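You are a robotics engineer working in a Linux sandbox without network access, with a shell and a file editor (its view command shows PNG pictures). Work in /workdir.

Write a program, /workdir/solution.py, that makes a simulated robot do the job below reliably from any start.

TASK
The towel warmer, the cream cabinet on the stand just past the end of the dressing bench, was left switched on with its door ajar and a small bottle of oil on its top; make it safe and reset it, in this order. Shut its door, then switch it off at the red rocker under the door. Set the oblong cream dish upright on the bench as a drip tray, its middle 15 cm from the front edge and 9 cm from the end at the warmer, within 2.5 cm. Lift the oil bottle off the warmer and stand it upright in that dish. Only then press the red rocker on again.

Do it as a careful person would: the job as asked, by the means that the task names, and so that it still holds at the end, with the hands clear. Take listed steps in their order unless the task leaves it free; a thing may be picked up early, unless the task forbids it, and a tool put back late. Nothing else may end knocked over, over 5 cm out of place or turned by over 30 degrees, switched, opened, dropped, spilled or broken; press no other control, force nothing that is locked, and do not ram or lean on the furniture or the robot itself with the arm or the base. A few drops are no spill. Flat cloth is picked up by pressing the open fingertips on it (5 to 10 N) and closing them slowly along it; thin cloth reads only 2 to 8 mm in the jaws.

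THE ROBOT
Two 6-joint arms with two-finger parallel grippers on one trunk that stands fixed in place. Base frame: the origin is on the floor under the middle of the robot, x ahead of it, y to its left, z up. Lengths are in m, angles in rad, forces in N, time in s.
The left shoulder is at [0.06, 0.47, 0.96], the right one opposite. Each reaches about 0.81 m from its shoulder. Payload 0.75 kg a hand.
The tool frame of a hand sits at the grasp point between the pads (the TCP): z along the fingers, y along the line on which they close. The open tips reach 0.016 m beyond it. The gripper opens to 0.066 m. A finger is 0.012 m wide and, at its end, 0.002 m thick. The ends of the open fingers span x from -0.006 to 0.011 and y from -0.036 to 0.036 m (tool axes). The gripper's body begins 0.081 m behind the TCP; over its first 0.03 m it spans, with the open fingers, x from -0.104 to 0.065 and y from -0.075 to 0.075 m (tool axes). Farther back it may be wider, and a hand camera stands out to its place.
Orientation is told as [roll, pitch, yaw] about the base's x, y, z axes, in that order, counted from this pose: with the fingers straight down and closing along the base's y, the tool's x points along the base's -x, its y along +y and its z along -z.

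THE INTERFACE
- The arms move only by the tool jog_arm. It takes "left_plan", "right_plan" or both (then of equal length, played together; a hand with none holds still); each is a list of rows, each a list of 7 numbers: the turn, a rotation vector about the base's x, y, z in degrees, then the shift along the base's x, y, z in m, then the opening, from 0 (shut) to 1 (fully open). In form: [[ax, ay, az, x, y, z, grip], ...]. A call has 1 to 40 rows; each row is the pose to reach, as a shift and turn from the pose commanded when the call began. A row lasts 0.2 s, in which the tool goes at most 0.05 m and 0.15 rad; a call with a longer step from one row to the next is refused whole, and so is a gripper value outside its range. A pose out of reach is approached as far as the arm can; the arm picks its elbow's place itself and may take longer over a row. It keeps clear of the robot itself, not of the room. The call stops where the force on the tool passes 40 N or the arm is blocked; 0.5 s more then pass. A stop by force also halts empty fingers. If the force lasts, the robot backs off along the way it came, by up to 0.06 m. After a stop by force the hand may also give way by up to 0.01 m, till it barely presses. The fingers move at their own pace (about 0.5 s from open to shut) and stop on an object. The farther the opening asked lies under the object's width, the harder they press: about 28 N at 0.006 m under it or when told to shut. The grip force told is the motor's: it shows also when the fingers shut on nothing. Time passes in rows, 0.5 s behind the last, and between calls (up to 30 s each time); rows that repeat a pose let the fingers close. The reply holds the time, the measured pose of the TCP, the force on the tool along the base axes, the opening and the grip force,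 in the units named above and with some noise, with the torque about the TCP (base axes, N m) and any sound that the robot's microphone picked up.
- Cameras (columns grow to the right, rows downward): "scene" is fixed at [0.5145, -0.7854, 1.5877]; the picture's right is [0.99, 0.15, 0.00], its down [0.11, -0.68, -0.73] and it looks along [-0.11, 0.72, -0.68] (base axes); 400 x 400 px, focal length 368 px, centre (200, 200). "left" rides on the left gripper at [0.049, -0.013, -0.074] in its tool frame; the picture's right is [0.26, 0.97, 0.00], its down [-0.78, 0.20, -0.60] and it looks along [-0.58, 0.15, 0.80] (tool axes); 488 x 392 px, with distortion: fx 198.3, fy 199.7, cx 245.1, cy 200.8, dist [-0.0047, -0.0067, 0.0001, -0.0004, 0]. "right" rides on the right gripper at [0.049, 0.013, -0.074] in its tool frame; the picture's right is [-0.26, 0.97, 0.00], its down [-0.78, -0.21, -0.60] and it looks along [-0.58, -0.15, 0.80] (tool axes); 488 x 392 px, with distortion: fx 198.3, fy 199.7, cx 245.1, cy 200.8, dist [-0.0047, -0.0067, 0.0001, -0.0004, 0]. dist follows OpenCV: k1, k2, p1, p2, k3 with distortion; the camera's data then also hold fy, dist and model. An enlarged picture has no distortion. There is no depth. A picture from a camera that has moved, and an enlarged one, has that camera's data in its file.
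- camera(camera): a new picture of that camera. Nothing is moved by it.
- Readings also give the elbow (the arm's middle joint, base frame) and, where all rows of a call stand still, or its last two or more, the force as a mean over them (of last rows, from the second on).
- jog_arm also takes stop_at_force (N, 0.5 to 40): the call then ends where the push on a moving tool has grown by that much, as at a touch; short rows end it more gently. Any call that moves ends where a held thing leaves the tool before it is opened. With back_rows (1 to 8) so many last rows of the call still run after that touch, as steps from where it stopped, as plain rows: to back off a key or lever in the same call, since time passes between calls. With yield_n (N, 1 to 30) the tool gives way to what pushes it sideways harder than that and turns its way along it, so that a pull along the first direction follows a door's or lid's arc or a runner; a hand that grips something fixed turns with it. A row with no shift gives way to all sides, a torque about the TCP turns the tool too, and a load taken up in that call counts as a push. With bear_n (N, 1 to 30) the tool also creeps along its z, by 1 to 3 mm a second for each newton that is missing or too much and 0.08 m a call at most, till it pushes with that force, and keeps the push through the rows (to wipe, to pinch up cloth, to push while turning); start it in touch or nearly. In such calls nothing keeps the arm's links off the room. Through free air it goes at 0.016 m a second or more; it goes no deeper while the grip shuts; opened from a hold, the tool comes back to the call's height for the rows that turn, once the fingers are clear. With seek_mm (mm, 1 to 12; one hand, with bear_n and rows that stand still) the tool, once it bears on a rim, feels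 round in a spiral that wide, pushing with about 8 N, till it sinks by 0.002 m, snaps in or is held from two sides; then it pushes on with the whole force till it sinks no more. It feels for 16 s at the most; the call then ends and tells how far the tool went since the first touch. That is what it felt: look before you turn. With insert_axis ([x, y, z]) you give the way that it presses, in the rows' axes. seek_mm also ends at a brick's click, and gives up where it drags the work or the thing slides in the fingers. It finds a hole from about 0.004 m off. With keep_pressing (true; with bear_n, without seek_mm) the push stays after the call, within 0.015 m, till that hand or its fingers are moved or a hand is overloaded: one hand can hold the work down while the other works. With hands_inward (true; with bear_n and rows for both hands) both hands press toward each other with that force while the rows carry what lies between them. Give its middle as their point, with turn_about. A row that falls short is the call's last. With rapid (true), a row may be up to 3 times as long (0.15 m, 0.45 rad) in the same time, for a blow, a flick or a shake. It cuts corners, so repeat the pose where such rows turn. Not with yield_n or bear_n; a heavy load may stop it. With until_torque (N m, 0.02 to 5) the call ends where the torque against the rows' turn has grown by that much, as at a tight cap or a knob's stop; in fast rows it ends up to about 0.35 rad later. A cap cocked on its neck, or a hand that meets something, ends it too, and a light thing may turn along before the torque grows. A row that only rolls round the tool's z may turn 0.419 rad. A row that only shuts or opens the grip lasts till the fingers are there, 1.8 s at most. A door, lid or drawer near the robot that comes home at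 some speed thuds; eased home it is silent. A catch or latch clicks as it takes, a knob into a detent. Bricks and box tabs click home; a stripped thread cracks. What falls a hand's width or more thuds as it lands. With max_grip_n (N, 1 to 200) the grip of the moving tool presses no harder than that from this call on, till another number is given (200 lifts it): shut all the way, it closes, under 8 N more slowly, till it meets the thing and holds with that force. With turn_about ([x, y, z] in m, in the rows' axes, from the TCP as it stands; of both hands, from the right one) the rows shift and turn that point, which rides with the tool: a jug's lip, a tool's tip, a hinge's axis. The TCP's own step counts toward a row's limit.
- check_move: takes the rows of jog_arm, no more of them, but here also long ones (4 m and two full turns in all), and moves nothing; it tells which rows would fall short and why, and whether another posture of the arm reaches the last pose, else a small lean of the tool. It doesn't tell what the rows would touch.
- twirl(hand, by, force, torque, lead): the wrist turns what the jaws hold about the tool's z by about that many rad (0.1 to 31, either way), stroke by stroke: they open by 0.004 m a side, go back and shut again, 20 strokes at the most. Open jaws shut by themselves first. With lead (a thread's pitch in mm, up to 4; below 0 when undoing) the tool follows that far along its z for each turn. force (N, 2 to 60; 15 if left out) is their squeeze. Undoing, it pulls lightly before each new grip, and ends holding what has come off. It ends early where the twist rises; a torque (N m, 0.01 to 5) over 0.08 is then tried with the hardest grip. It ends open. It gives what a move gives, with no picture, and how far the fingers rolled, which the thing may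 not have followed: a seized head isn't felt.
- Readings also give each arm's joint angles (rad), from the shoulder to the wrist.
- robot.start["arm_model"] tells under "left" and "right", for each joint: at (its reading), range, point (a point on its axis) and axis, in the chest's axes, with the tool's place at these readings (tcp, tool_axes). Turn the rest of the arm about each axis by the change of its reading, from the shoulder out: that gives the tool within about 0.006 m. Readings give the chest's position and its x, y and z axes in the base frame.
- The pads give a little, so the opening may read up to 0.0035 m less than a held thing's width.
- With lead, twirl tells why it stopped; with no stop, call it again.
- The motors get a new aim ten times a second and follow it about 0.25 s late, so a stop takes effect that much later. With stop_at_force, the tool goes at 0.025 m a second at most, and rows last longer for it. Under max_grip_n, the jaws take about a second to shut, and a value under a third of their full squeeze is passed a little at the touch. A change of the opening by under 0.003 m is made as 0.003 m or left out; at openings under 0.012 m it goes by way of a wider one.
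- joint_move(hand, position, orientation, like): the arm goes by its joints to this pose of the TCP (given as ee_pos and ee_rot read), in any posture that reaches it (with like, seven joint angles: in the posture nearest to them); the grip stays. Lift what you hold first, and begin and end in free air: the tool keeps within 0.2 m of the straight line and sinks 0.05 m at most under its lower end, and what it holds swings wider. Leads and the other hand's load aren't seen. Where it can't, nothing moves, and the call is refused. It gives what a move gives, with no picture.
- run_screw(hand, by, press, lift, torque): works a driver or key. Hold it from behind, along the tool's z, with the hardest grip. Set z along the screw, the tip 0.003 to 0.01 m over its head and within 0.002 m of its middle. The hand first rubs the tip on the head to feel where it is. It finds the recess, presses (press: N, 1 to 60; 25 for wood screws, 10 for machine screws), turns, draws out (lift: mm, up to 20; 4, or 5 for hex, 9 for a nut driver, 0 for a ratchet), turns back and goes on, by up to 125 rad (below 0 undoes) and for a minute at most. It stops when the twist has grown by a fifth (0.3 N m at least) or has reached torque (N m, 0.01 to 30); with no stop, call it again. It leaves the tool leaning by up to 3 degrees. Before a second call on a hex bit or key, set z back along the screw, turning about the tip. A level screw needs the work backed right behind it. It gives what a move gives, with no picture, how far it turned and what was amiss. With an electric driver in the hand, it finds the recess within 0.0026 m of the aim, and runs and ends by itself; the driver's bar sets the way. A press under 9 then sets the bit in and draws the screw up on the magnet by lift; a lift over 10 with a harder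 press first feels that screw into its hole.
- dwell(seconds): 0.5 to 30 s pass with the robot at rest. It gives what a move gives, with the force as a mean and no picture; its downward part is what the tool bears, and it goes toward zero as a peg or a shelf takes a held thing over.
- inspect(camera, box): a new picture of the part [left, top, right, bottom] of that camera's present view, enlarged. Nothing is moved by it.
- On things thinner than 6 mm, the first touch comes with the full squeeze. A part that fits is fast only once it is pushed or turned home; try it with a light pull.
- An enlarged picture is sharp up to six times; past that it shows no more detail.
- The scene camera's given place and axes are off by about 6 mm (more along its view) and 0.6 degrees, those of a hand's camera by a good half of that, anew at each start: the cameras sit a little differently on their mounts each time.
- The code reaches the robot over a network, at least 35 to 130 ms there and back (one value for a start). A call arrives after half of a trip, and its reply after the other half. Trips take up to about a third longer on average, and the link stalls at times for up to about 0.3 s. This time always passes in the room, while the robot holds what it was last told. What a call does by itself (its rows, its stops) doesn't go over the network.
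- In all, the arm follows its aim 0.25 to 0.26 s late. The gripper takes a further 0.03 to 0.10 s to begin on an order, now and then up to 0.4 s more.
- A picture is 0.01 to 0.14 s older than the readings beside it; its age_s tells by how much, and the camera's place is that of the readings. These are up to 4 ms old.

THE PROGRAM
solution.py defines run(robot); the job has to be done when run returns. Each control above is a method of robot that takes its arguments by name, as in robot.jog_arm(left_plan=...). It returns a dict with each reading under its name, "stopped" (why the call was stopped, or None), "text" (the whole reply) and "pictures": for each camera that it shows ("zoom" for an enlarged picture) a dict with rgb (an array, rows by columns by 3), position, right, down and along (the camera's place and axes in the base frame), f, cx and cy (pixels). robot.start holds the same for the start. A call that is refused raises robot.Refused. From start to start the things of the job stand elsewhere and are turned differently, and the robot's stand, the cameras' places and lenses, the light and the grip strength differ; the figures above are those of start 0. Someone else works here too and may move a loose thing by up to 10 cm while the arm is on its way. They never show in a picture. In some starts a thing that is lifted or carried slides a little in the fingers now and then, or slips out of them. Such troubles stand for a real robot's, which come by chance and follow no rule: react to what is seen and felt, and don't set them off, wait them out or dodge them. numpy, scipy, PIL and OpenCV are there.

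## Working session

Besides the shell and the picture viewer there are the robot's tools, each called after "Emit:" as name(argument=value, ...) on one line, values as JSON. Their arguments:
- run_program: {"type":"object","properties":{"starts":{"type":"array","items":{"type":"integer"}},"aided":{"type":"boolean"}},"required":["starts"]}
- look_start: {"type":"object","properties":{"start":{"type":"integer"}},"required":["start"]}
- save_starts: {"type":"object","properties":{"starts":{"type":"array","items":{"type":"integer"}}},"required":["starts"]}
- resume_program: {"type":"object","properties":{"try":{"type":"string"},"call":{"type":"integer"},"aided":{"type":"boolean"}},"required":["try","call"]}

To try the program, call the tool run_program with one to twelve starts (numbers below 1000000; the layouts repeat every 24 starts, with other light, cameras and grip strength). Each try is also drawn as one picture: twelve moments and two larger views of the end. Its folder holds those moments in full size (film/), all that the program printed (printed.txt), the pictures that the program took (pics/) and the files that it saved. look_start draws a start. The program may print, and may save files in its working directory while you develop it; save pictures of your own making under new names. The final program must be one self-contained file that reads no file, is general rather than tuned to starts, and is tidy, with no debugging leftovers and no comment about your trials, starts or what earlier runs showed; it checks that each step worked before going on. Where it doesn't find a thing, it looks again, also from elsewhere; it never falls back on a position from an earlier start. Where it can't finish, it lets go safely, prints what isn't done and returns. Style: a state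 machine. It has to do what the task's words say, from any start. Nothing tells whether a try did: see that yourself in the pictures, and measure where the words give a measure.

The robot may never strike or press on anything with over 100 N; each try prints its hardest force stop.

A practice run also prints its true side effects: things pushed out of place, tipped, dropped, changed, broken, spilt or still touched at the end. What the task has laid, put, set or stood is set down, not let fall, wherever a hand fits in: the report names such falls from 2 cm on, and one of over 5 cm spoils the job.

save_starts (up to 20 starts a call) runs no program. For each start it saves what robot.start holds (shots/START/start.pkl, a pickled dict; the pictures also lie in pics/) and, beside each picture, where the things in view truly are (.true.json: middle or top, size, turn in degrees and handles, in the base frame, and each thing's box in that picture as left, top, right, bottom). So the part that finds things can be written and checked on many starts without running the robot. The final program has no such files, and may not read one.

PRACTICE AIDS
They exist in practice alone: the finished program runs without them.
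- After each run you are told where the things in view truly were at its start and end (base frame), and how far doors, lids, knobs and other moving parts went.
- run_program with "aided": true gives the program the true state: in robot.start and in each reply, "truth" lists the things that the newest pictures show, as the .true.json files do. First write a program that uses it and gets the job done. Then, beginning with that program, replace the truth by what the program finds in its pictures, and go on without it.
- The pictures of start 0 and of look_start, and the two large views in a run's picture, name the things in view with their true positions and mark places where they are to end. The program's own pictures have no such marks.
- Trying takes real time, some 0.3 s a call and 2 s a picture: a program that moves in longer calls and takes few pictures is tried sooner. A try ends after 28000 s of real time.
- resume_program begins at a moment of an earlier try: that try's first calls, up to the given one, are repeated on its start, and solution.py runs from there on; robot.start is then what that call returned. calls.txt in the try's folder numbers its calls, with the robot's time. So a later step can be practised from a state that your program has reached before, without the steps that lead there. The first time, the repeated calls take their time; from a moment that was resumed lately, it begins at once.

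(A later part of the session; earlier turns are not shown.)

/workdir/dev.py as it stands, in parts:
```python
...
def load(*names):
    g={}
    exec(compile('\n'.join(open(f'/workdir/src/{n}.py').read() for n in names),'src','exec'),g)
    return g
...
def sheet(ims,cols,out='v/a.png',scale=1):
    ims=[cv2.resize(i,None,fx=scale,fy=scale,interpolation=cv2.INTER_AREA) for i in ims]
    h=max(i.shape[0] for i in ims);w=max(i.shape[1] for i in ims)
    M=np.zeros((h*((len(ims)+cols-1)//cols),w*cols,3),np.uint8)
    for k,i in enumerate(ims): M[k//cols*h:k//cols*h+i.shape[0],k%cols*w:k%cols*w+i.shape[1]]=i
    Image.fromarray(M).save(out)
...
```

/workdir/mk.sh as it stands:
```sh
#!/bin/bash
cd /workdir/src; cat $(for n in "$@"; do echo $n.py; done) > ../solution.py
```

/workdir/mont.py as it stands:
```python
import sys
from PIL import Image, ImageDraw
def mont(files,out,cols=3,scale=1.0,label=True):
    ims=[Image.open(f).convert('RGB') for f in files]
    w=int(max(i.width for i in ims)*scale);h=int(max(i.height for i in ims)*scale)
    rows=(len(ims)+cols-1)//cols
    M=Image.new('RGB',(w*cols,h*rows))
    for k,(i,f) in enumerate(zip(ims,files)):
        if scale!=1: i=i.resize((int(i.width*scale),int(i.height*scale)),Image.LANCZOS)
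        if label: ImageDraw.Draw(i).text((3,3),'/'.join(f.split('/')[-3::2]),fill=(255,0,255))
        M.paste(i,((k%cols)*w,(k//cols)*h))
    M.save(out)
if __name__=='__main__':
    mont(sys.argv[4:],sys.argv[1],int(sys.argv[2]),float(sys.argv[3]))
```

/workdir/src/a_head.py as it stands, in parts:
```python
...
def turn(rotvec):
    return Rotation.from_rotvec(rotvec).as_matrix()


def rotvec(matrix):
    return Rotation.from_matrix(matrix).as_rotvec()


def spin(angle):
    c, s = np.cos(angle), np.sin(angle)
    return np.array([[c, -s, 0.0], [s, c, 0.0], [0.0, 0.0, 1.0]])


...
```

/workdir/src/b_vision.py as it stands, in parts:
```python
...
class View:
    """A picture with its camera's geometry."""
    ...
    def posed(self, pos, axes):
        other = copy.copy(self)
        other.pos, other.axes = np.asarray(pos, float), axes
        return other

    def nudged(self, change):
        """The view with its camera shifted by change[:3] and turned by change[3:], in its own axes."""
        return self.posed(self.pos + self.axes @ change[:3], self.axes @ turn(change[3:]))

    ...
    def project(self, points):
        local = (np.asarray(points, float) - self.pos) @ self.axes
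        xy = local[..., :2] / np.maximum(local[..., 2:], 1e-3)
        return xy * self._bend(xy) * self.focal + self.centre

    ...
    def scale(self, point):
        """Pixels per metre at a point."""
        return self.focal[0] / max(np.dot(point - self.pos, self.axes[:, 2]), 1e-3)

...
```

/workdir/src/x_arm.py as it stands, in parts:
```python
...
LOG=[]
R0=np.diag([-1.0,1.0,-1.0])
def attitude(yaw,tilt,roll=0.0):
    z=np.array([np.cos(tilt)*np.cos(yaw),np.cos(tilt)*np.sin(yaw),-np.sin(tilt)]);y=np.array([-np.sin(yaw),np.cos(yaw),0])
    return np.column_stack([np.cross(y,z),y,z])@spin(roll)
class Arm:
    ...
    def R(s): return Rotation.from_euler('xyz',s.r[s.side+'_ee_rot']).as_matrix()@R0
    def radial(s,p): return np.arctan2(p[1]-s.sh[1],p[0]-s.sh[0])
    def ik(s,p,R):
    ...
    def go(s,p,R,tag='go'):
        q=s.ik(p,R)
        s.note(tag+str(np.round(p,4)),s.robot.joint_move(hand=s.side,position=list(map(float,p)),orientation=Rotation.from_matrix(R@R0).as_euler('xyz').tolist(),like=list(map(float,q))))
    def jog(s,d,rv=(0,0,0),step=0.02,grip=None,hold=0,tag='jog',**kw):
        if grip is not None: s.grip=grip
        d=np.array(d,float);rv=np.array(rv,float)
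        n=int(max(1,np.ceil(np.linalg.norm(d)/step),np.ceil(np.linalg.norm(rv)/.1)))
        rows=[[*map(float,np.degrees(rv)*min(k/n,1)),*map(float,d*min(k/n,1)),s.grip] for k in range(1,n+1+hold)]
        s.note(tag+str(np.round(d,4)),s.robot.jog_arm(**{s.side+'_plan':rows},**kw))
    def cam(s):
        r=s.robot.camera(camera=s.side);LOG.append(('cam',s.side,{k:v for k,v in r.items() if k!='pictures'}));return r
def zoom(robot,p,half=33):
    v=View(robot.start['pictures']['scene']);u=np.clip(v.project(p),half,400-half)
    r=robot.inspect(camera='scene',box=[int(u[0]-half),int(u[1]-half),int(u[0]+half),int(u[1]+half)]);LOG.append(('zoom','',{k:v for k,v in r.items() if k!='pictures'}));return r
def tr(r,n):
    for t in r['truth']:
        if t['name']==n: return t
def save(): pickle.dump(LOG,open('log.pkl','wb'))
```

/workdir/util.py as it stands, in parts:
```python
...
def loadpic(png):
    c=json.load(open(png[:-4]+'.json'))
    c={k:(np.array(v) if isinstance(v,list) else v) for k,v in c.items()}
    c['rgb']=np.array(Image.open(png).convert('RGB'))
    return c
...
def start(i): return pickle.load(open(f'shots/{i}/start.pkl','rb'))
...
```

```bash
cd /workdir; head -12 runs/007_start19/printed.txt | cut -c1-330; ls runs/007_start19 runs/007_start19/pics | grep -v json | tr '\n' ' '; python3 mont.py v/a.png 4 1 $(ls runs/007_start19/pics/*.png | sed -n 4,15p)
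```

```text
go[ 0.1689 -0.6839  1.16  ] t=2.0 p=[0.1709, -0.6857, 1.1574] F=[4.3, -4.5, 8.9] w=0.066 q=[-1.09, -0.33, 0.0, 1.58, -0.0, 1.9, -0.0] stop=None []
jog[0. 0. 0.] t=3.2 p=[0.3, 0.4704, 1.1583] F=[-0.3, -0.6, -1.3] w=0.0 q=[-0.0, -0.34, 0.0, 1.58, 0.0, 1.9, -0.0] stop=None []
go[0.3391 0.3212 1.07  ] t=5.6 p=[0.3408, 0.3213, 1.0633] F=[11.5, -4.4, 6.0] w=0.0 q=[0.49, -0.67, 0.0, 2.41, -0.01, 0.47, 0.01] stop=None []
jog[ 0.0436 -0.0212  0.0067] t=7.3 p=[0.3787, 0.3017, 1.0693] F=[-10.4, 3.3, -5.4] w=0.0 q=[0.48, -0.52, 0.0, 2.31, 0.03, 0.38, -0.04] stop=None []
jog[ 0.049  -0.0204  0.0007] t=9.2 p=[0.4285, 0.2822, 1.0694] F=[-10.2, 6.5, -3.6] w=0.0 q=[0.48, -0.33, 0.0, 2.17, -0.01, 0.34, 0.02] stop=None []
jog[ 0.0404 -0.011   0.0006] t=10.8 p=[0.4687, 0.2695, 1.0716] F=[-13.3, 3.8, -5.0] w=0.0 q=[0.45, -0.19, 0.0, 2.03, 0.02, 0.34, -0.03] stop=None []
jog[0.045 0.    0.   ] t=13.4 p=[0.4959, 0.2685, 1.0702] F=[-4.1, -0.4, -2.2] w=0.0 q=[0.41, -0.1, 0.0, 1.94, 0.13, 0.37, -0.14] stop=stopped in row 10 (left hand): the force on the tool changed by as much as was asked; the commanded pose now lies on the row's line, as far along as the tool got ['heard: click', "stopped in row 1
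{'name': 'towel warmer door', 'centre': [0.527, 0.329, 0.999], 'handles': [[0.473, 0.155, 1.0]], 'moves': 'turns', 'axis': [0.0, 0.0, -1.0], 'pivot': [0.513, 0.538, 0.97], 'now': -0.0, 'shut_open': [0.0, 110.0]}
jog[-0.06  0.    0.  ] t=14.8 p=[0.4403, 0.2688, 1.0673] F=[13.5, -5.6, 1.6] w=0.0 q=[0.5, -0.26, 0.0, 2.1, -0.07, 0.37, 0.09] stop=None []
go[0.4337 0.1885 0.8735] t=16.6 p=[0.4358, 0.1899, 0.8735] F=[2.3, -2.1, 7.1] w=0.0 q=[0.64, 0.3, 0.0, 2.33, 0.01, -0.56, -0.01] stop=None []
go[0.4733 0.188  0.8575] t=17.6 p=[0.4681, 0.1892, 0.8528] F=[-10.1, 7.2, 6.2] w=0.0 q=[0.6, 0.41, 0.0, 2.22, -0.0, -0.56, 0.0] stop=None []
jog[0.    0.002 0.   ] t=18.5 p=[0.47, 0.191, 0.8524] F=[-6.7, 3.9, 4.2] w=0.0 q=[0.6, 0.41, 0.0, 2.22, -0.01, -0.55, 0.0] stop=None []
runs/007_start19: calls.txt film film.png log.pkl pics printed.txt solution.py  runs/007_start19/pics: 000_left.png 000_right.png 000_scene.png 002_zoom.png 004_left.png 007_left.png 008_zoom.png 014_left.png 015_zoom.png 019_left.png 020_zoom.png 022_left.png 023_zoom.png 025_left.png 027_left.png 029_left.png 031_left.png 034_left.png 036_left.png 038_left.png 040_left.png 042_left.png 044_left.png 046_left.png 049_left.png 051_left.png 053_left.png 
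```

View /workdir/v/a.png

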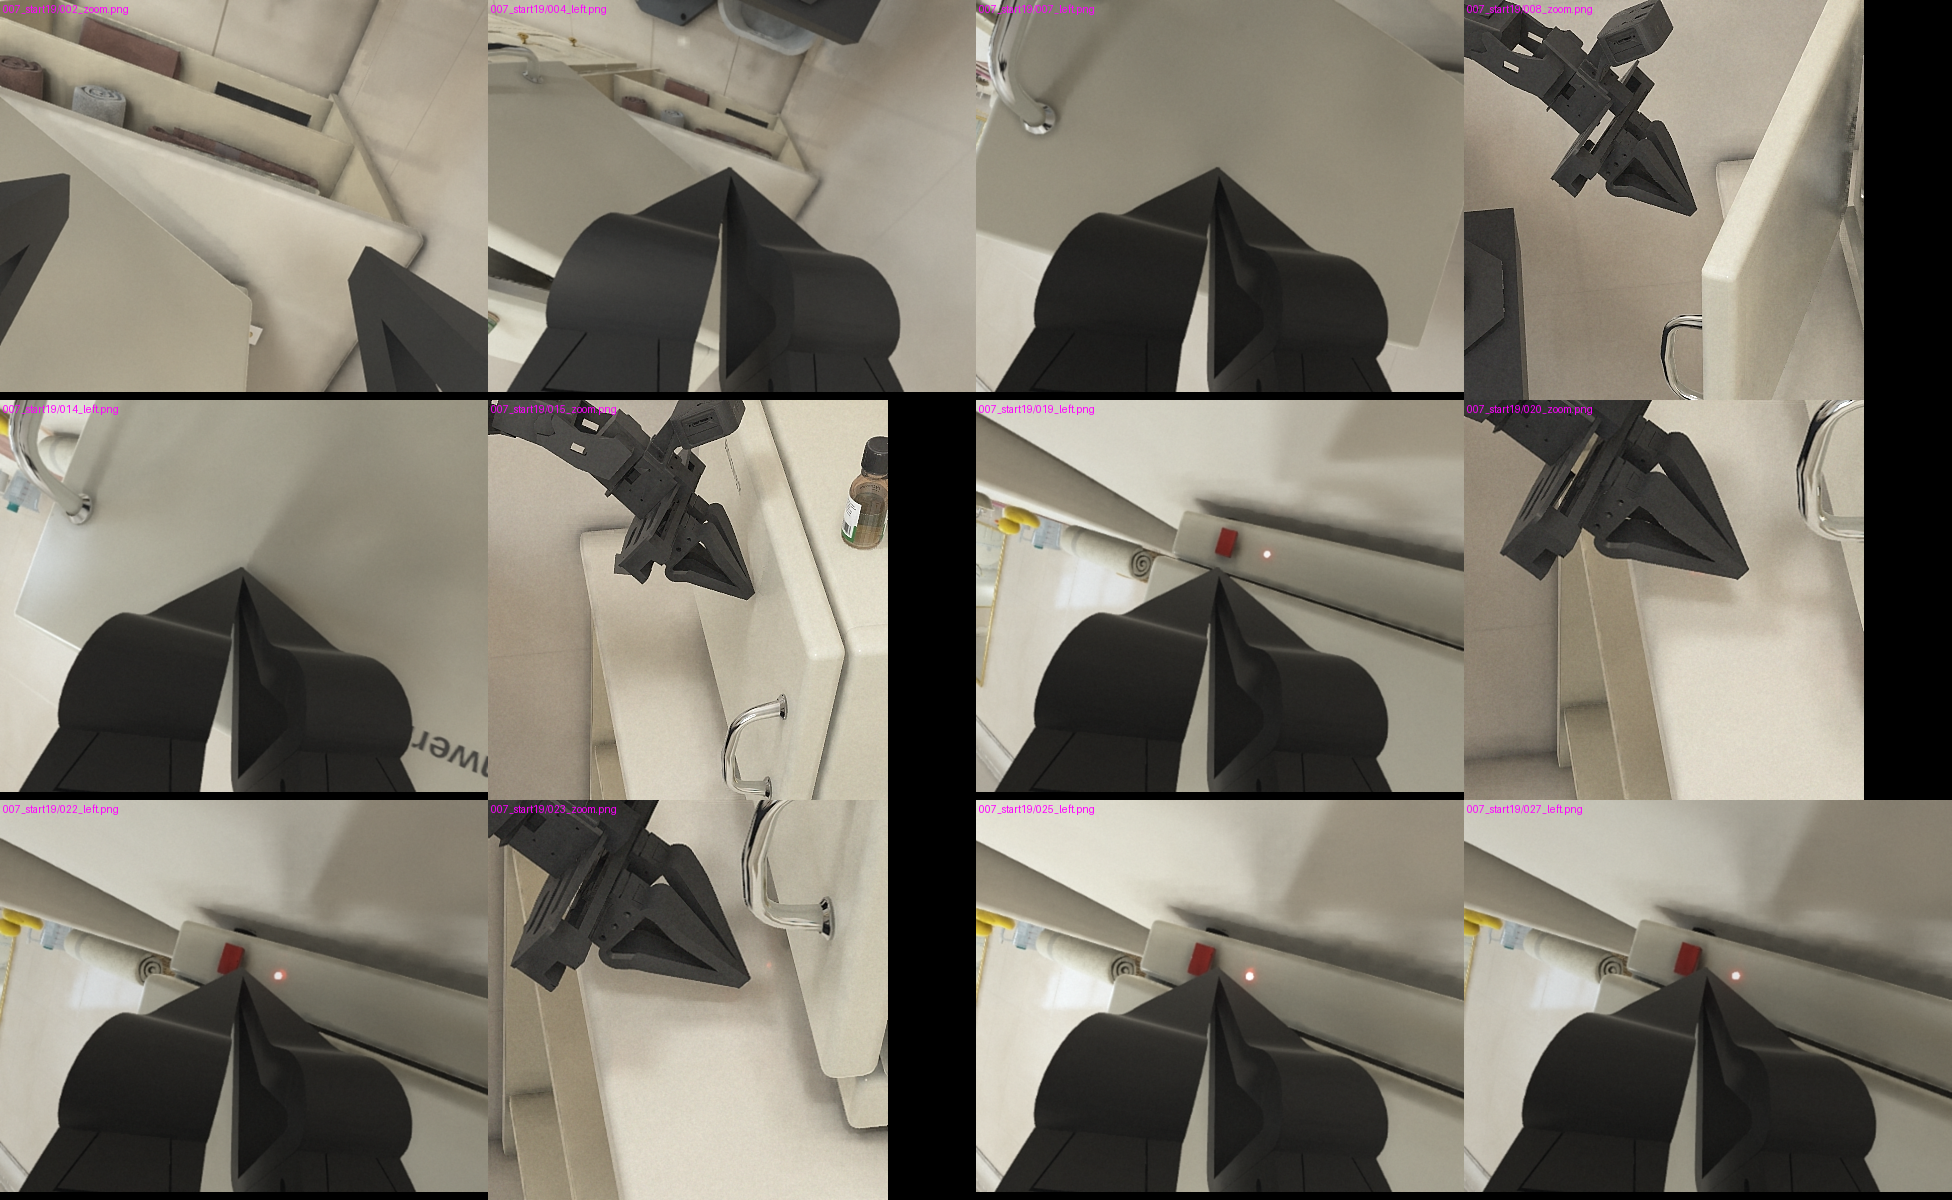

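```bash
cd /workdir; python3 - <<'EOF'
from dev import *
globals().update(load('a_head','b_vision','x_arm'))
D,C=pickle.load(open('ba.pkl','rb'))
L=pickle.load(open('runs/007_start19/log.pkl','rb'))
d='runs/007_start19/pics/'
def pose(r,s='left'): return np.array(r[s+'_ee_pos']),Rotation.from_euler('xyz',r[s+'_ee_rot']).as_matrix()@R0
last=None;zs=[]
for t,s,r in L:
    if 'time_s' in r and 'left_ee_pos' in r: last=r
    if t=='zoom': zs.append(last)
for f,r,obs in zip(('008','015','020','023'),zs,([(232,210),(226,215)],[(266,194),(261,199)],[(284,169),(275,178)],[(262,179),(254,188)])):
    v=View(loadpic(d+f+'_zoom.png')).nudged(C[19]);p,R=pose(r)
    tips=p+np.array([[-.006,0,.016],[.006,0,.016]])@R.T
    print(f,p,v.project(tips).round(1).tolist(),obs,'mm',(np.array(obs).mean(0)-v.project(tips).mean(0))/v.scale(p)*1000)
print(v.axes)
rk=np.array([.526,.18,.834])
cams=sorted(glob.glob(d+'*_left.png'))[4:]
reads=[];last=None
for t,s,r in L:
    if 'left_ee_pos' in r: last=r
    if t=='cam': reads.append(last)
for f,r in zip(cams,reads[3:]):
    v=View(loadpic(f));a=v.rgb.astype(float);m=(a[...,0]>2*a[...,1]+10)
    m[:,:150]=0
    yy,xx=np.nonzero(m);p,R=pose(r)
    print(f[-12:],p,np.array(r['left_joint angles']),np.round([xx.mean(),yy.mean()],1),v.project(rk).round(1),len(xx))
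print(v.project(p+np.array([[-.006,0,.016],[.006,0,.016],[.011,0,.016]])@R.T))
print([r['text'] for t,s,r in L if r.get('stopped')][0])
EOF
```

```text
008 [0.3408 0.3213 1.0633] [[234.3, 211.2], [226.7, 218.1]] [(232, 210), (226, 215)] mm [-1.2968 -1.836 ]
015 [0.4959 0.2685 1.0702] [[267.2, 200.7], [257.7, 207.8]] [(266, 194), (261, 199)] mm [ 0.8798 -6.4318]
020 [0.4358 0.1899 0.8735] [[264.9, 205.7], [253.6, 214.2]] [(284, 169), (275, 178)] mm [ 10.2454 -18.4479]
023 [0.4681 0.1892 0.8528] [[246.3, 212.9], [234.2, 221.2]] [(262, 179), (254, 188)] mm [  9.1418 -17.2563]
[[ 0.9931 -0.1031  0.0567]
 [-0.1171 -0.8207  0.5592]
 [-0.0112 -0.5619 -0.8271]]
019_left.png [0.4358 0.1899 0.8735] [ 0.642  0.298  0.     2.328  0.012 -0.56  -0.012] [249.7 142.1] [294.8 146.8] 350
022_left.png [0.4681 0.1892 0.8528] [ 0.602  0.41   0.     2.222 -0.002 -0.555  0.002] [229.9 158.2] [274.4 166.1] 440
025_left.png [0.47   0.191  0.8524] [ 0.597  0.412  0.     2.218 -0.007 -0.553  0.005] [224.5 159.2] [271.3 165.7] 489
027_left.png [0.4707 0.1919 0.8522] [ 0.592  0.412  0.     2.218 -0.014 -0.553  0.009] [222.8 158.8] [269.4 165.3] 492
029_left.png [0.4718 0.1936 0.8518] [ 0.586  0.414  0.     2.218 -0.026 -0.553  0.014] [220.2 158.2] [266.6 165.1] 509
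031_left.png [0.4714 0.1952 0.851 ] [ 0.581  0.414  0.     2.224 -0.031 -0.557  0.017] [217.8 158.8] [264.4 165.6] 508
034_left.png [0.4714 0.1954 0.8509] [ 0.581  0.414  0.     2.224 -0.03  -0.557  0.017] [217.5 159. ] [264.  165.9] 499
036_left.png [0.471  0.1948 0.8508] [ 0.585  0.414  0.     2.224 -0.023 -0.557  0.016] [218.3 159.4] [264.9 166.5] 503
038_left.png [0.4703 0.1935 0.8509] [ 0.59   0.414  0.     2.224 -0.014 -0.557  0.01 ] [220. 160.] [266.7 166.8] 497
040_left.png [0.4699 0.1922 0.8512] [ 0.593  0.414  0.     2.22  -0.007 -0.553  0.007] [222.5 159.9] [268.9 167. ] 473
042_left.png [0.4692 0.1921 0.8496] [ 0.595  0.414  0.     2.22  -0.003 -0.545  0.005] [222.4 162.2] [268.5 169.6] 456
044_left.png [0.4683 0.1929 0.8476] [ 0.595  0.414  0.     2.218 -0.003 -0.531  0.003] [221.7 164.9] [267.2 173.6] 394
046_left.png [0.4677 0.1934 0.8461] [ 0.595  0.414  0.     2.218 -0.002 -0.518  0.003] [220.6 166.7] [266.1 176.5] 322
049_left.png [0.4678 0.1926 0.8469] [ 0.597  0.414  0.     2.218 -0.002 -0.522  0.003] [221.4 165.9] [267.3 175.2] 331
051_left.png [0.4691 0.1919 0.8494] [ 0.597  0.412  0.     2.218 -0.003 -0.536  0.005] [223.2 163. ] [268.9 170.9] 435
053_left.png [0.4702 0.1908 0.852 ] [ 0.597  0.412  0.     2.217 -0.003 -0.548  0.005] [224.2 159.7] [270.8 166.3] 481
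[[240.9405 183.652 ]
 [246.8516 163.6078]
 [249.5667 154.4023]]
time_s: 13.4
left_ee_pos: [0.4959, 0.2685, 1.0702]
left_ee_rot: [-0.009, -0.946, -0.459]
left_wrist_force: [-4.1, -0.4, -2.2]
left_wrist_torque: [-0.02, -0.31, -0.03]
left_width: 0.0
left_finger_force: 19.1
left_joint angles: [0.414, -0.103, 0.0, 1.936, 0.126, 0.367, -0.145]
left_elbow: [0.086, 0.4589, 1.2649]
right_ee_pos: [0.1695, -0.6854, 1.1557]
right_ee_rot: [-0.003, 0.014, -1.098]
right_wrist_force: [0.6, -0.6, 1.6]
right_wrist_torque: [0.03, 0.1, -0.02]
right_width: 0.066
right_finger_force: 0.0
right_joint angles: [-1.098, -0.33, 0.0, 1.588, -0.003, 1.899, -0.002]
right_elbow: [0.0409, -0.4331, 1.2631]
left joints allow a turn about the tool's z of: [2.793, -3.142]
chest position: [0.0, -0.0001, 0.9601]
chest axes: [[1.0, 0.0, 0.0001], [0.0, 1.0, 0.0], [-0.0001, 0.0, 1.0]]
heard: click
stopped in row 10 (left hand): the force on the tool changed by as much as was asked; the commanded pose now lies on the row's line, as far along as the tool got
```

```bash
cd /workdir; cat > an1.py <<'EOF'
from dev import *
import re,sys
globals().update(load('a_head','b_vision','x_arm'))
L=pickle.load(open('runs/007_start19/log.pkl','rb'))
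class Rb: start=start(19)
A=Arm(Rb,'left')
def pose(r,s='left'): return np.array(r[s+'_ee_pos']),Rotation.from_euler('xyz',r[s+'_ee_rot']).as_matrix()@R0
np.set_printoptions(precision=0,formatter={'float':lambda x:'%5.0f'%x})
cmd=None
for t,s,r in L:
    if s!='left' or 'left_ee_pos' not in r or t=='cam': continue
    p,R=pose(r);q=np.array(r['left_joint angles'])
    v=np.array([float(x) for x in t[t.index('[')+1:-1].split()])
    if t.startswith('go'): cmd=v;Rc=attitude(A.radial(v),np.radians(28 if v[2]<1 else 35))
    elif cmd is not None: cmd=cmd+v
    o=[0,1,3,4,5,6]
    print(t.ljust(26),'ik-read',((A.ik(p,R)-q)*1000)[o], 'cmd-read',((A.ik(cmd,Rc)-q)*1000)[o] if cmd is not None else '',(q*1000)[o])
EOF
python3 an1.py
```

```text
jog[0. 0. 0.]              ik-read [   -0    -2     3    -0    -2    -1] cmd-read  [   -2  -337  1585     0  1902    -3]
go[0.3391 0.3212 1.07  ]   ik-read [    1    -1     1    -2    -1     3] cmd-read [   -0   -20     3    12    -9   -14] [  490  -667  2407   -12   468    14]
jog[ 0.0436 -0.0212  0.0067] ik-read [   -0    -2     2     4    -1    -4] cmd-read [    1     9   -34    -8    28    13] [  480  -515  2313    26   380   -35]
jog[ 0.049  -0.0204  0.0007] ik-read [   -1    -2     1    -1    -2     2] cmd-read [  -12     6   -36    75    33   -93] [  475  -326  2168   -14   337    21]
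jog[ 0.0404 -0.011   0.0006] ik-read [    1    -2     2    -2    -3     3] cmd-read [  -17     4   -26   102    23  -122] [  452  -188  2028    23   344   -26]
jog[0.045 0.    0.   ]     ik-read [   -0    -1     1     1    -1    -0] cmd-read [  -35    53   -79   116    21  -144] [  414  -103  1936   126   367  -145]
jog[-0.06  0.    0.  ]     ik-read [    2    -3     2    -3    -1     3] cmd-read [  -40    32   -55   144    -2  -179] [  497  -260  2101   -70   367    91]
go[0.4337 0.1885 0.8735]   ik-read [    1    -1     2    -0    -3     2] cmd-read [    4    -0     7   -12   -14    12] [  642   298  2328    12  -560   -12]
go[0.4733 0.188  0.8575]   ik-read [   -0    -1     2    -2    -1     1] cmd-read [   -3    -1   -11     2    -6    -2] [  602   410  2222    -2  -555     2]
jog[0.    0.002 0.   ]     ik-read [   -2    -1     3    -4    -1     3] cmd-read [   -3    -5    -3    -1   -10    -0] [  597   412  2218    -7  -553     5]
jog[0.    0.002 0.   ]     ik-read [   -0    -1     3    -2    -2     2] cmd-read [   -4    -7     1    -3   -12     0] [  592   412  2218   -14  -553     9]
jog[0.    0.002 0.   ]     ik-read [   -0    -1     3    -0    -3     2] cmd-read [   -3   -11     6     1   -15     0] [  586   414  2218   -26  -553    14]
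jog[0.    0.002 0.   ]     ik-read [    1    -1     1    -3    -2     3] cmd-read [   -3   -13     4    -3   -13     2] [  581   414  2224   -31  -557    17]
jog[ 0.    -0.002  0.   ]  ik-read [    2    -1     1     3    -3    -1] cmd-read [    2   -11    -0     5   -11    -3] [  581   414  2224   -30  -557    17]
jog[ 0.    -0.002  0.   ]  ik-read [    1    -1     1     6    -3    -4] cmd-read [    3    -9    -5     6    -8    -7] [  585   414  2224   -23  -557    16]
jog[ 0.    -0.002  0.   ]  ik-read [    0    -1     1     1    -2     1] cmd-read [    4    -7    -9     6    -6    -5] [  590   414  2224   -14  -557    10]
jog[ 0.    -0.002  0.   ]  ik-read [    1    -1     3     1    -5     0] cmd-read [    6    -5    -9     7    -8    -7] [  593   414  2220    -7  -553     7]
jog[0.    0.    0.004]     ik-read [    1    -0     2    -1    -5     1] cmd-read [    4   -17    -9     3    -4    -5] [  595   414  2220    -3  -545     5]
jog[0.    0.    0.004]     ik-read [    0    -1     3    -1    -1     2] cmd-read [    4   -29    -7     3    -5    -3] [  595   414  2218    -3  -531     3]
jog[0.    0.    0.004]     ik-read [    1    -2     2    -0    -3     1] cmd-read [    4   -42    -7     2    -6    -3] [  595   414  2218    -2  -518     3]
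jog[ 0.     0.    -0.004]  ik-read [   -0    -2     2    -0    -2     2] cmd-read [    2   -29    -7     2   -14    -3] [  597   414  2218    -2  -522     3]
jog[ 0.     0.    -0.004]  ik-read [   -1    -0     1     0    -0     1] cmd-read [    2   -15    -7     3   -13    -5] [  597   412  2218    -3  -536     5]
jog[ 0.     0.    -0.004]  ik-read [    0    -1     2     2    -2    -0] cmd-read [    2    -3    -6     3   -13    -5] [  597   412  2217    -3  -548     5]
```

```bash
cd /workdir; cat >> src/x_arm.py <<'EOF'
def fk(A,q):
    g=-1 if A.side=='left' else 1
    a=spin(g*q[0]);u=q[1]+.1974;f=q[1]+q[3]
    w=A.sh+a@[.3059*np.sin(u)+.3*np.sin(f),0,.3059*np.cos(u)+.3*np.cos(f)]
    R=a@turn([0,f,0])@spin(g*q[4])@turn([0,q[5],0])@spin(g*q[6])
    return w+.1997*R[:,2],R
def goq(A,q,tag):
    p,R=fk(A,q)
    r=A.robot.joint_move(hand=A.side,position=list(map(float,p)),orientation=Rotation.from_matrix(R@R0).as_euler('xyz').tolist(),like=list(map(float,q)))
    A.r=r;LOG.append((tag,A.side,{'cmd':list(q),**{k:v for k,v in r.items() if k!='pictures'}}))
    if r['stopped']: print(tag,r['stopped'])
EOF
cat > src/x_run.py <<'EOF'
def run(robot):
    L=Arm(robot,'left');Rr=Arm(robot,'right')
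    L.note=Rr.note=None
    for A in (L,Rr):
        def note(tag,r,A=A):
            A.r=r;LOG.append((tag,A.side,{k:v for k,v in r.items() if k!='pictures'}))
            if r['stopped']: print(tag,r['stopped'][:80])
        A.note=note
    a=-1.1;Rr.go(np.array([0.06+0.24*np.cos(a),-0.47+0.24*np.sin(a),1.16]),attitude(a,np.pi/2))
    for box in ([0,0,200,200],[200,0,400,200],[0,200,200,400],[200,200,400,400]): robot.inspect(camera="scene",box=box)
    piv=np.array(tr(robot.start,'towel warmer door')['pivot'])*[1,1,0]
    dish=np.array(tr(robot.start,'soap dish')['centre'])
    def dp(ang,out): return piv+spin(-np.radians(ang))@[-out-0.016,-0.27,1.07]
    tilt=np.radians(35)
    L.jog([0,0,0],grip=0)
    p=dp(25,0.05);L.go(p,attitude(L.radial(p),tilt))
    for ang in (25,15,6):
        p=dp(ang,0);L.jog(p-L.pos,rotvec(attitude(L.radial(p),tilt)@L.R.T),step=.01)
    L.jog([.055,0,0],step=.004,stop_at_force=15)
    L.jog([-.08,0,0])
    def visit(A,p,R,name):
        q=np.array(A.ik(p,R));d=np.array([.02,-.04,0,-.03,.04,.03,.04])
        d[1]=-.06;d[3]=.04
        goq(A,q+d,name+'0');goq(A,q,name+'1');A.cam();zoom(robot,p,40)
        goq(A,q+d,name+'2')
    rad=np.radians
    p=piv+[-.08,-.35,.88];visit(L,p,attitude(L.radial(p),rad(28)),'rocker')
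    L.jog([0,0,0],grip=1)
    p=piv+[-.15,-.25,1.22];L.go(p,attitude(L.radial(p),rad(20)))
    p=piv+[.067,-.298,1.214];R=attitude(L.radial(p),rad(20));visit(L,p-.08*R[:,2],R,'top')
    p=piv+[-.17,-.42,1.15];L.go(p,attitude(L.radial(p),rad(20)))
    p=piv+[-.06,-.51,.93];visit(L,p,attitude(L.radial(p),rad(20)),'lstand')
    p=piv+[-.17,-.42,1.1];L.go(p,attitude(L.radial(p),rad(20)))
    L.go(np.array([.3,.4,1.16]),attitude(-.3,np.pi/2))
    Rr.go(np.array([.35,-.47,1.1]),attitude(0,rad(60)))
    p=dish+[-.08,0,.08];visit(Rr,p,attitude(0,rad(62),np.pi/2),'dishA')
    p=dish+[-.04,-.045,.08];visit(Rr,p,attitude(0,rad(55)),'dishB')
    p=piv+[.037,-.67,1.0];visit(Rr,p,attitude(Rr.radial(p),rad(42)),'goal')
    p=piv+[-.05,-.51,.875];R=attitude(Rr.radial(p),rad(42));visit(Rr,p-.08*R[:,2],R,'rstand')
    save()
EOF
./mk.sh a_head b_vision x_arm x_run
```

```text
(no output)
```

Emit:
run_program(starts=[19,20,27,7], aided=true)

```text
start 19: the program ran to its end; ended at 49 s after 53 calls; force stops 0; side effects: none; picture: runs/008_start19/film.png
truly, at the start (base frame, m): towel warmer door middle [0.438, 0.343, 0.999], turned to 25.0 degrees (shut 0.0, open 110.0); soap dish middle [0.501, -0.315, 0.862], turned 180.0 degrees; dressing bench top top [0.79, -0.81, 0.85], turned -180.0 degrees; oil dropper bottle middle [0.58, 0.24, 1.18], turned 180.0 degrees; lid middle [0.58, 0.24, 1.214], turned -180.0 degrees
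truly, at the end (base frame, m): towel warmer door middle [0.527, 0.329, 0.999], turned to -0.0 degrees (shut 0.0, open 110.0); towel warmer switch middle [0.528, 0.18, 0.834], turned to 7.0 degrees (shut -7.0, open 7.0); soap dish middle [0.501, -0.315, 0.862], turned 180.0 degrees; oil dropper bottle middle [0.58, 0.24, 1.18], turned 180.0 degrees; lid middle [0.58, 0.24, 1.214], turned -180.0 degrees; cream rolled towel middle [0.75, -0.22, 0.893], turned -90.0 degrees; bench top left drawer middle [0.624, -0.279, 0.634], slid to 0.0 (shut 0.0, open 0.43)
truly, parts that move: towel warmer door turns from 0 (shut) to 110 (open) degrees: 25 at the start, -0 to 25 on the way, -0 at the end; towel warmer switch turns from -7 (shut) to 7 (open) degrees: 7 at the start, 7 to 7 on the way, 7 at the end; bench top left drawer slides from 0 (shut) to 430 (open) mm: 0 at the start, 0 to 0 on the way, 0 at the end
jog[0.055 0.    0.   ] stopped in row 10 (left hand): the force on the tool changed by as much as was a

start 20: the program ran to its end; ended at 52 s after 53 calls; force stops 0; side effects: none; picture: runs/008_start20/film.png
truly, at the start (base frame, m): towel warmer door middle [0.538, 0.293, 0.999], turned to 25.0 degrees (shut 0.0, open 110.0); soap dish middle [0.693, -0.356, 0.862], turned 180.0 degrees; dressing bench top top [0.89, -0.86, 0.85], turned -180.0 degrees; oil dropper bottle middle [0.68, 0.19, 1.18], turned 180.0 degrees
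truly, at the end (base frame, m): towel warmer door middle [0.627, 0.279, 0.999], turned to -0.0 degrees (shut 0.0, open 110.0); towel warmer switch middle [0.628, 0.13, 0.834], turned to 7.0 degrees (shut -7.0, open 7.0); soap dish middle [0.693, -0.356, 0.862], turned 180.0 degrees; oil dropper bottle middle [0.68, 0.19, 1.18], turned 180.0 degrees; cream rolled towel middle [0.85, -0.27, 0.893], turned -90.0 degrees; lid middle [0.68, 0.19, 1.214], turned -180.0 degrees
truly, parts that move: towel warmer door turns from 0 (shut) to 110 (open) degrees: 25 at the start, -0 to 25 on the way, -0 at the end; towel warmer switch turns from -7 (shut) to 7 (open) degrees: 7 at the start, 7 to 7 on the way, 7 at the end; bench top left drawer slides from 0 (shut) to 430 (open) mm: 0 at the start, 0 to 0 on the way, 0 at the end
jog[0.055 0.    0.   ] stopped in row 11 (left hand): the force on the tool changed by as much as was a

start 27: the program ran to its end; ended at 50 s after 53 calls; force stops 0; side effects: none; picture: runs/008_start27/film.png
truly, at the start (base frame, m): towel warmer door middle [0.388, 0.293, 0.999], turned to 25.0 degrees (shut 0.0, open 110.0); soap dish middle [0.417, -0.188, 0.862], turned 180.0 degrees; oil dropper bottle middle [0.53, 0.19, 1.18], turned 180.0 degrees; lid middle [0.53, 0.19, 1.214], turned -180.0 degrees
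truly, at the end (base frame, m): towel warmer door middle [0.477, 0.279, 0.999], turned to -0.0 degrees (shut 0.0, open 110.0); towel warmer switch middle [0.478, 0.13, 0.834], turned to 7.0 degrees (shut -7.0, open 7.0); soap dish middle [0.417, -0.188, 0.862], turned 180.0 degrees; oil dropper bottle middle [0.53, 0.19, 1.18], turned 180.0 degrees; lid middle [0.53, 0.19, 1.214], turned -180.0 degrees; cream rolled towel middle [0.7, -0.27, 0.893], turned -90.0 degrees; bench top left drawer middle [0.574, -0.329, 0.634], slid to 0.0 (shut 0.0, open 0.43)
truly, parts that move: towel warmer door turns from 0 (shut) to 110 (open) degrees: 25 at the start, -0 to 25 on the way, -0 at the end; towel warmer switch turns from -7 (shut) to 7 (open) degrees: 7 at the start, 7 to 7 on the way, 7 at the end; bench top left drawer slides from 0 (shut) to 430 (open) mm: 0 at the start, 0 to 0 on the way, 0 at the end
jog[0.055 0.    0.   ] stopped in row 11 (left hand): the force on the tool changed by as much as was a

start 7: the program ran to its end; ended at 50 s after 53 calls; force stops 0; side effects: none; picture: runs/008_start7/film.png
truly, at the start (base frame, m): towel warmer door middle [0.438, 0.443, 0.999], turned to 25.0 degrees (shut 0.0, open 110.0); soap dish middle [0.622, -0.184, 0.862], turned 180.0 degrees; dressing bench top top [0.79, -0.71, 0.85], turned -180.0 degrees; oil dropper bottle middle [0.58, 0.34, 1.18], turned 180.0 degrees; lid middle [0.58, 0.34, 1.214], turned -180.0 degrees
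truly, at the end (base frame, m): towel warmer door middle [0.527, 0.429, 0.999], turned to -0.0 degrees (shut 0.0, open 110.0); towel warmer switch middle [0.528, 0.28, 0.834], turned to 7.0 degrees (shut -7.0, open 7.0); soap dish middle [0.622, -0.184, 0.862], turned 180.0 degrees; oil dropper bottle middle [0.58, 0.34, 1.18], turned 180.0 degrees; lid middle [0.58, 0.34, 1.214], turned -180.0 degrees; cream rolled towel middle [0.75, -0.12, 0.893], turned -90.0 degrees
truly, parts that move: towel warmer door turns from 0 (shut) to 110 (open) degrees: 25 at the start, -0 to 25 on the way, -0 at the end; towel warmer switch turns from -7 (shut) to 7 (open) degrees: 7 at the start, 7 to 7 on the way, 7 at the end; bench top left drawer slides from 0 (shut) to 430 (open) mm: 0 at the start, 0 to 0 on the way, 0 at the end
jog[0.055 0.    0.   ] stopped in row 11 (left hand): the force on the tool changed by as much as was a
```

```bash
cd /workdir; cat > an2.py <<'EOF'
from dev import *
np.set_printoptions(precision=0,formatter={'float':lambda x:'%4.0f'%x})
o=[0,1,3,4,5,6]
for s in (19,20,27,7):
    L=pickle.load(open(f'runs/008_start{s}/log.pkl','rb'))
    d={t:(sd,r) for t,sd,r in L if 'cmd' in r}
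    for n in 'rocker top lstand dishA dishB goal rstand'.split():
        sd=d[n+'1'][0]
        f=lambda k:(np.array(d[n+k][1]['cmd'])-d[n+k][1][sd+'_joint angles'])[o]*1000
        print(s,n.ljust(7),f('1'),f('2'),'q',np.array(d[n+'1'][1]['cmd'])[o]*57.3,np.array(d[n+'1'][1][sd+'_wrist_force']),np.array(d[n+'2'][1][sd+'_wrist_force']))
EOF
python3 an2.py; python3 mont.py v/a.png 4 1 $(ls runs/008_start19/pics/*.png | grep -E 'left|right' | sed -n 3,9p) $(ls runs/008_start20/pics/*.png | grep -E 'left|right' | sed -n '3,5p;8,9p')
```

```text
19 rocker  [  -4    3  -12   -0  -15   -9] [   6  -40    8   14   -6   -4] q [  37   16  134   -0  -32   -0] [ -10    6    6] [  11   -7  -11]
19 top     [  -3   -0  -14   -7   -8    3] [   3  -34    3    2    1    7] q [  24  -10   91   -0   28    0] [ -12    5   -8] [  14   -6    8]
19 lstand  [  -4   -4  -12  -12  -12    3] [   2  -48    7   -2   -1   10] q [  48   26  107   -0  -23   -0] [ -10   10    4] [  10  -10   -9]
19 dishA   [  -3   -3  -10   -8   -7    1] [   5  -32    4    2    9    3] q [  30   -3  121  -22   39  135] [ -10   -6   -1] [  13    4   -2]
19 dishB   [  -1   -3  -10  -17  -10   10] [   7  -33    6   -7    4   16] q [  21   -2  123  -26   28   41] [ -12   -4    0] [  13    4   -3]
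19 goal    [  -3   -6  -11    0  -14   -9] [   1  -45    2   14    5   -7] q [  35   20   87    0   25   -0] [ -14   -9   -2] [  16   11   -1]
19 rstand  [  -4   -4  -14   10   -7  -17] [   3  -45    7   19   -4  -14] q [  51   23   97   -0   12    0] [ -10  -12    2] [  12   12   -4]
20 rocker  [  -4   -4  -15   -9   -6   -0] [   2  -46    2   -5    5   14] q [  35   29  108    0  -19   -0] [ -11    7    5] [  12   -8   -8]
20 top     [  -2   -5  -12   -9  -11   -2] [   4  -48    9   -2   -5   10] q [  24   13   63    0   34   -0] [ -18    7  -10] [  19   -9    8]
20 lstand  [  -5   -7  -15  -14   -6   10] [   3  -55    4   14   -2   -9] q [  45   42   77   -0   -9   -0] [ -15   13    5] [  16  -14   -7]
20 dishA   [  -3   -3  -15   -4   -3   -7] [   1  -51    9    8   -2   -2] q [  14   26   80   -9   47  109] [ -17   -5   -0] [  20    5   -2]
20 dishB   [  -2   -5  -17  -10   -5   -0] [   4  -51    8    1   -3   11] q [   8   29   78   -8   38   13] [ -18   -2    0] [  20    2   -2]
20 goal    [  -5   -8   -9    3  -17   -9] [   3  -54    4    3    2    9] q [  26   33   66   -0   33    0] [ -20   -9   -2] [  21   11   -0]
20 rstand  [  -3   -6  -11    3  -14   -9] [   4  -50    5    7    2    2] q [  42   29   88    0   16   -0] [ -12  -11    2] [  14   14   -6]
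27 rocker  [  -6   -1  -12  -12  -10   -2] [   2  -37    5    2   -1    3] q [  46   15  135   -0  -32   -0] [  -9    7    6] [   8   -8  -11]
27 top     [  -1   -1  -15  -10  -11    7] [   0  -31    3    7   -0    3] q [  31  -14   95    0   28   -0] [ -10    6   -8] [  13   -6    7]
27 lstand  [  -1   -4  -15    7   -7  -10] [   3  -47    4    5    3    5] q [  55   27  105   -0  -22   -0] [  -8   10    5] [   9  -12   -8]
27 dishA   [  -4   -2  -11   -6   -9   -8] [   2  -34    4    1    2    4] q [  57    2  116  -31   50  164] [  -7   -8    0] [   8   10   -2]
27 dishB   [  -3   -0  -14   -6   -4   -5] [   6  -31    5   -2    8    9] q [  49   -1  122  -41   42   76] [  -9   -8   -0] [   8    9   -4]
27 goal    [  -1   -3  -13  -12  -12    5] [   5  -39    1    0    6   10] q [  33    8  105    0   19   -0] [ -11   -7   -0] [  12    9   -2]
27 rstand  [  -3   -4  -12  -19  -12   16] [   0  -39    4   49    6  -46] q [  52   12  114   -0    5    0] [  -6   -9    2] [   9   10   -6]
7 rocker  [  -3    0  -13   -3   -8   -2] [   5  -35    8    7   -1    3] q [  26   10  145   -0  -37   -0] [  -9    3    8] [  11   -2  -14]
7 top     [   1    0  -17  -14  -10    7] [   1  -32    5    9   -1   -2] q [  14  -16   97    0   29   -0] [ -12    2   -8] [  14   -3    7]
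7 lstand  [  -1   -1  -15   -0   -4  -10] [   1  -39    6   -5   -2   14] q [  41   17  124   -0  -31   -0] [ -11    6    5] [  11   -9   -9]
7 dishA   [  -2   -4  -15   -8   -3   -9] [   2  -48    4    4    5    2] q [  36   28   78  -20   53  136] [ -14  -10   -0] [  16   11   -2]
7 dishB   [  -2   -7  -10  -14  -10    4] [   2  -48    6   -2    2    9] q [  31   27   82  -25   43   45] [ -15   -8    0] [  18    9   -2]
7 goal    [  -2   -8  -12   -3  -10   -2] [   2  -49    4    3   -1   10] q [  42   33   66   -0   33    0] [ -16  -14   -2] [  18   16   -0]
7 rstand  [  -3   -8  -12    0  -12   -7] [  -0  -51    3   10   -0   -7] q [  56   38   72    0   23   -0] [ -11  -15    2] [  12   18   -4]
```

View /workdir/v/a.png

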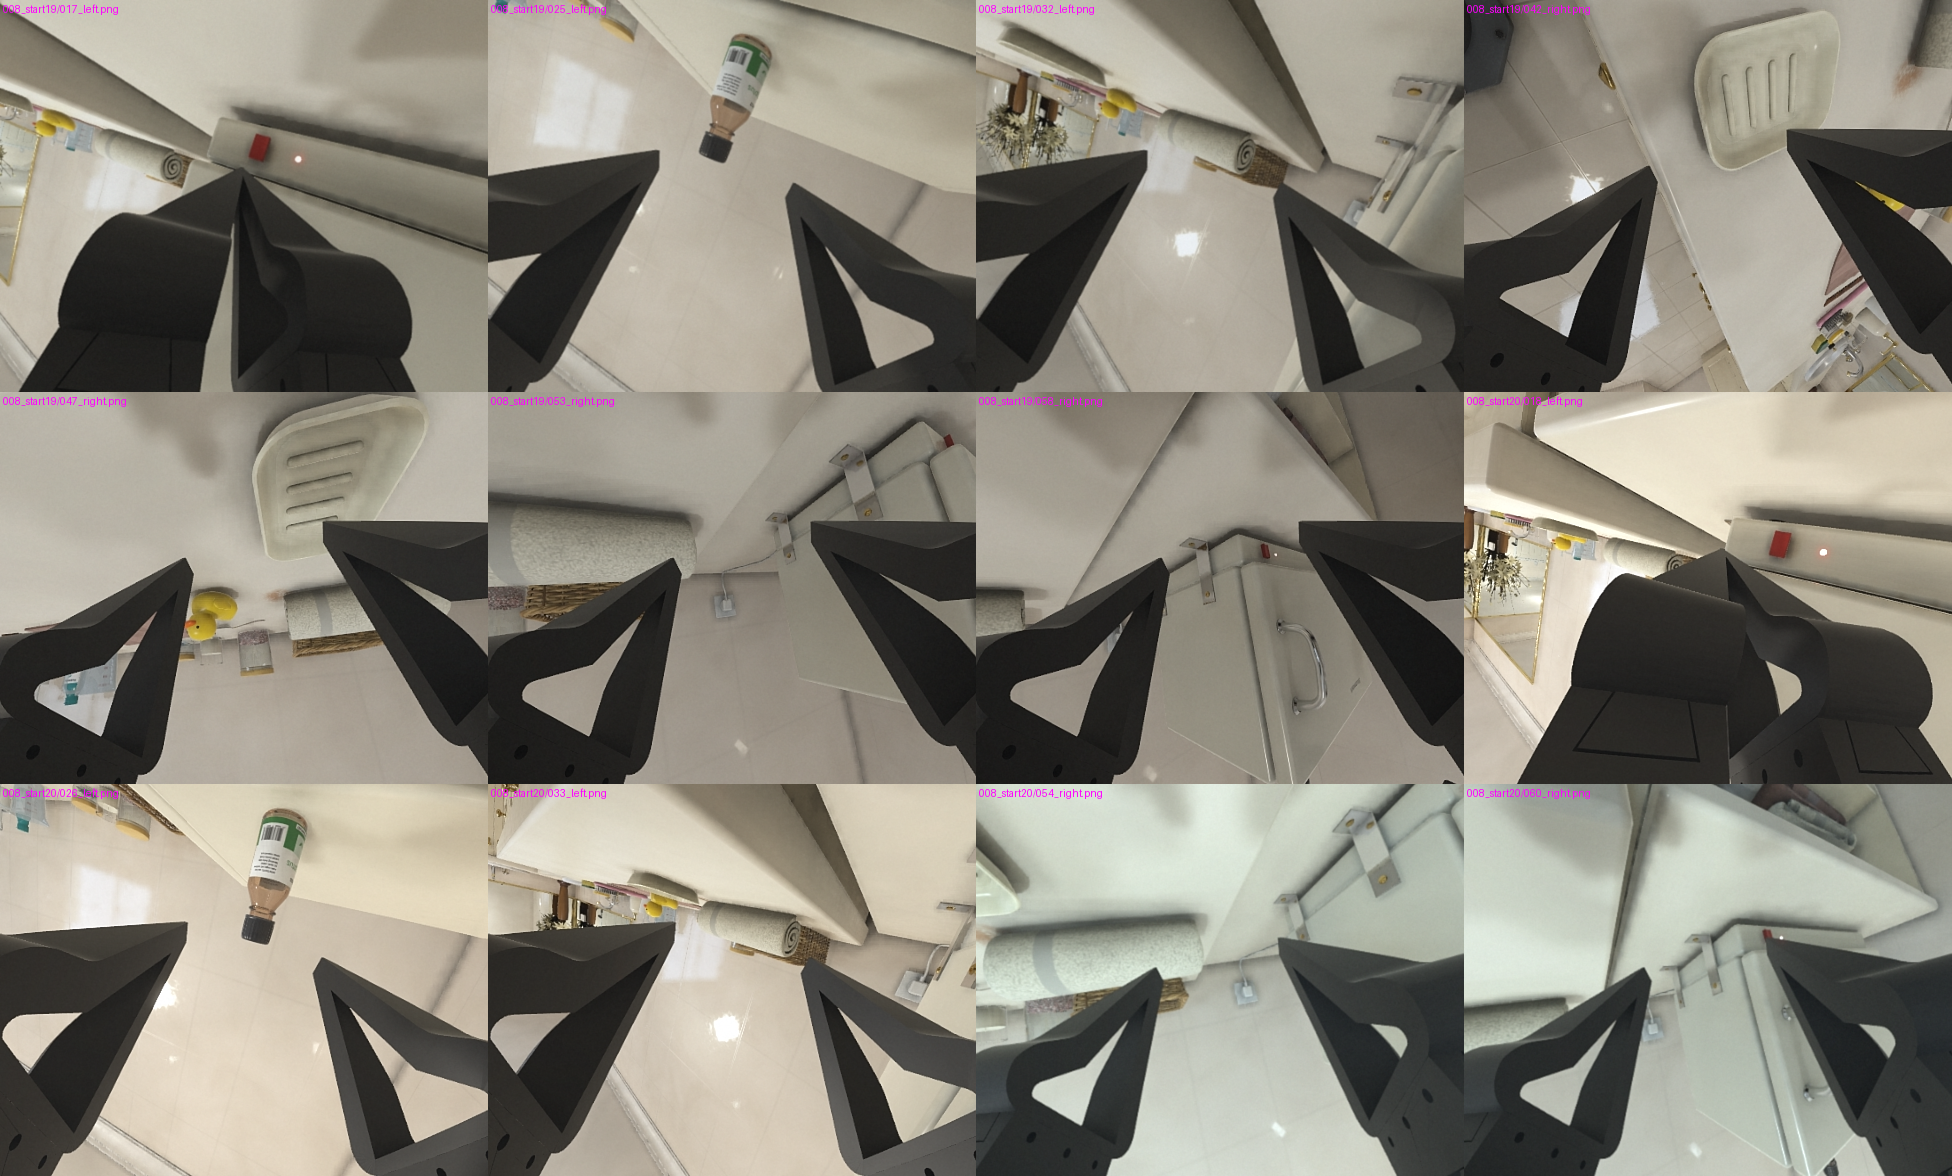

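```bash
cd /workdir; python3 - <<'EOF'
from dev import *
globals().update(load('a_head','b_vision','x_arm'))
ims=[]
for f in ('runs/008_start19/pics/025_left.png','runs/008_start20/pics/026_left.png','runs/008_start19/pics/053_right.png','runs/008_start19/pics/017_left.png'):
    a=np.array(Image.open(f))[110:290,100:380].astype(float)
    a=(255*(a/255)**.55).astype(np.uint8)
    a=cv2.resize(a,None,fx=3,fy=3,interpolation=cv2.INTER_CUBIC)
    for x in range(100,380,20): cv2.putText(a,str(x),((x-100)*3,10),0,.35,(255,0,0));cv2.line(a,((x-100)*3+1,10),((x-100)*3+1,18),(255,0,0))
    for y in range(120,290,20): cv2.putText(a,str(y),(0,(y-110)*3),0,.35,(255,0,0));cv2.line(a,(0,(y-110)*3+1),(30,(y-110)*3+1),(255,0,0))
    ims.append(a)
sheet(ims,2)
for side in ('left','right'):
    P=[];Ax=[]
    for i in range(40):
        s=start(i);v=View(s['pictures'][side]);R=Rotation.from_euler('xyz',s[side+'_ee_rot']).as_matrix()@R0
        P.append(R.T@(v.pos-s[side+'_ee_pos']));Ax.append(R.T@v.axes)
    print(side,np.mean(P,0),np.std(P,0),np.mean(Ax,0).T,np.std(Ax,0).max())
    t=v.posed(np.mean(P,0),np.mean(Ax,0))
    print(t.project([[x,y,.016] for y in(-.034,.034) for x in (.006,-.006)]))
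EOF
```

```text
left [ 0.0487 -0.0129 -0.074 ] [0.0004 0.0004 0.0002] [[ 0.2558  0.9667  0.    ]
 [-0.776   0.2053 -0.5964]
 [-0.5766  0.1526  0.8027]] 0.001142335761474872
[[178.2925 147.2062]
 [176.7886 169.3233]
 [310.1297 179.2716]
 [300.5726 197.3347]]
right [ 0.0485  0.0129 -0.074 ] [0.0003 0.0002 0.0003] [[-0.256   0.9667 -0.0002]
 [-0.776  -0.2056 -0.5963]
 [-0.5765 -0.1525  0.8027]] 0.0011295171079592587
[[178.8837 179.0736]
 [188.4601 197.1576]
 [310.7679 146.935 ]
 [312.2867 169.0815]]
```

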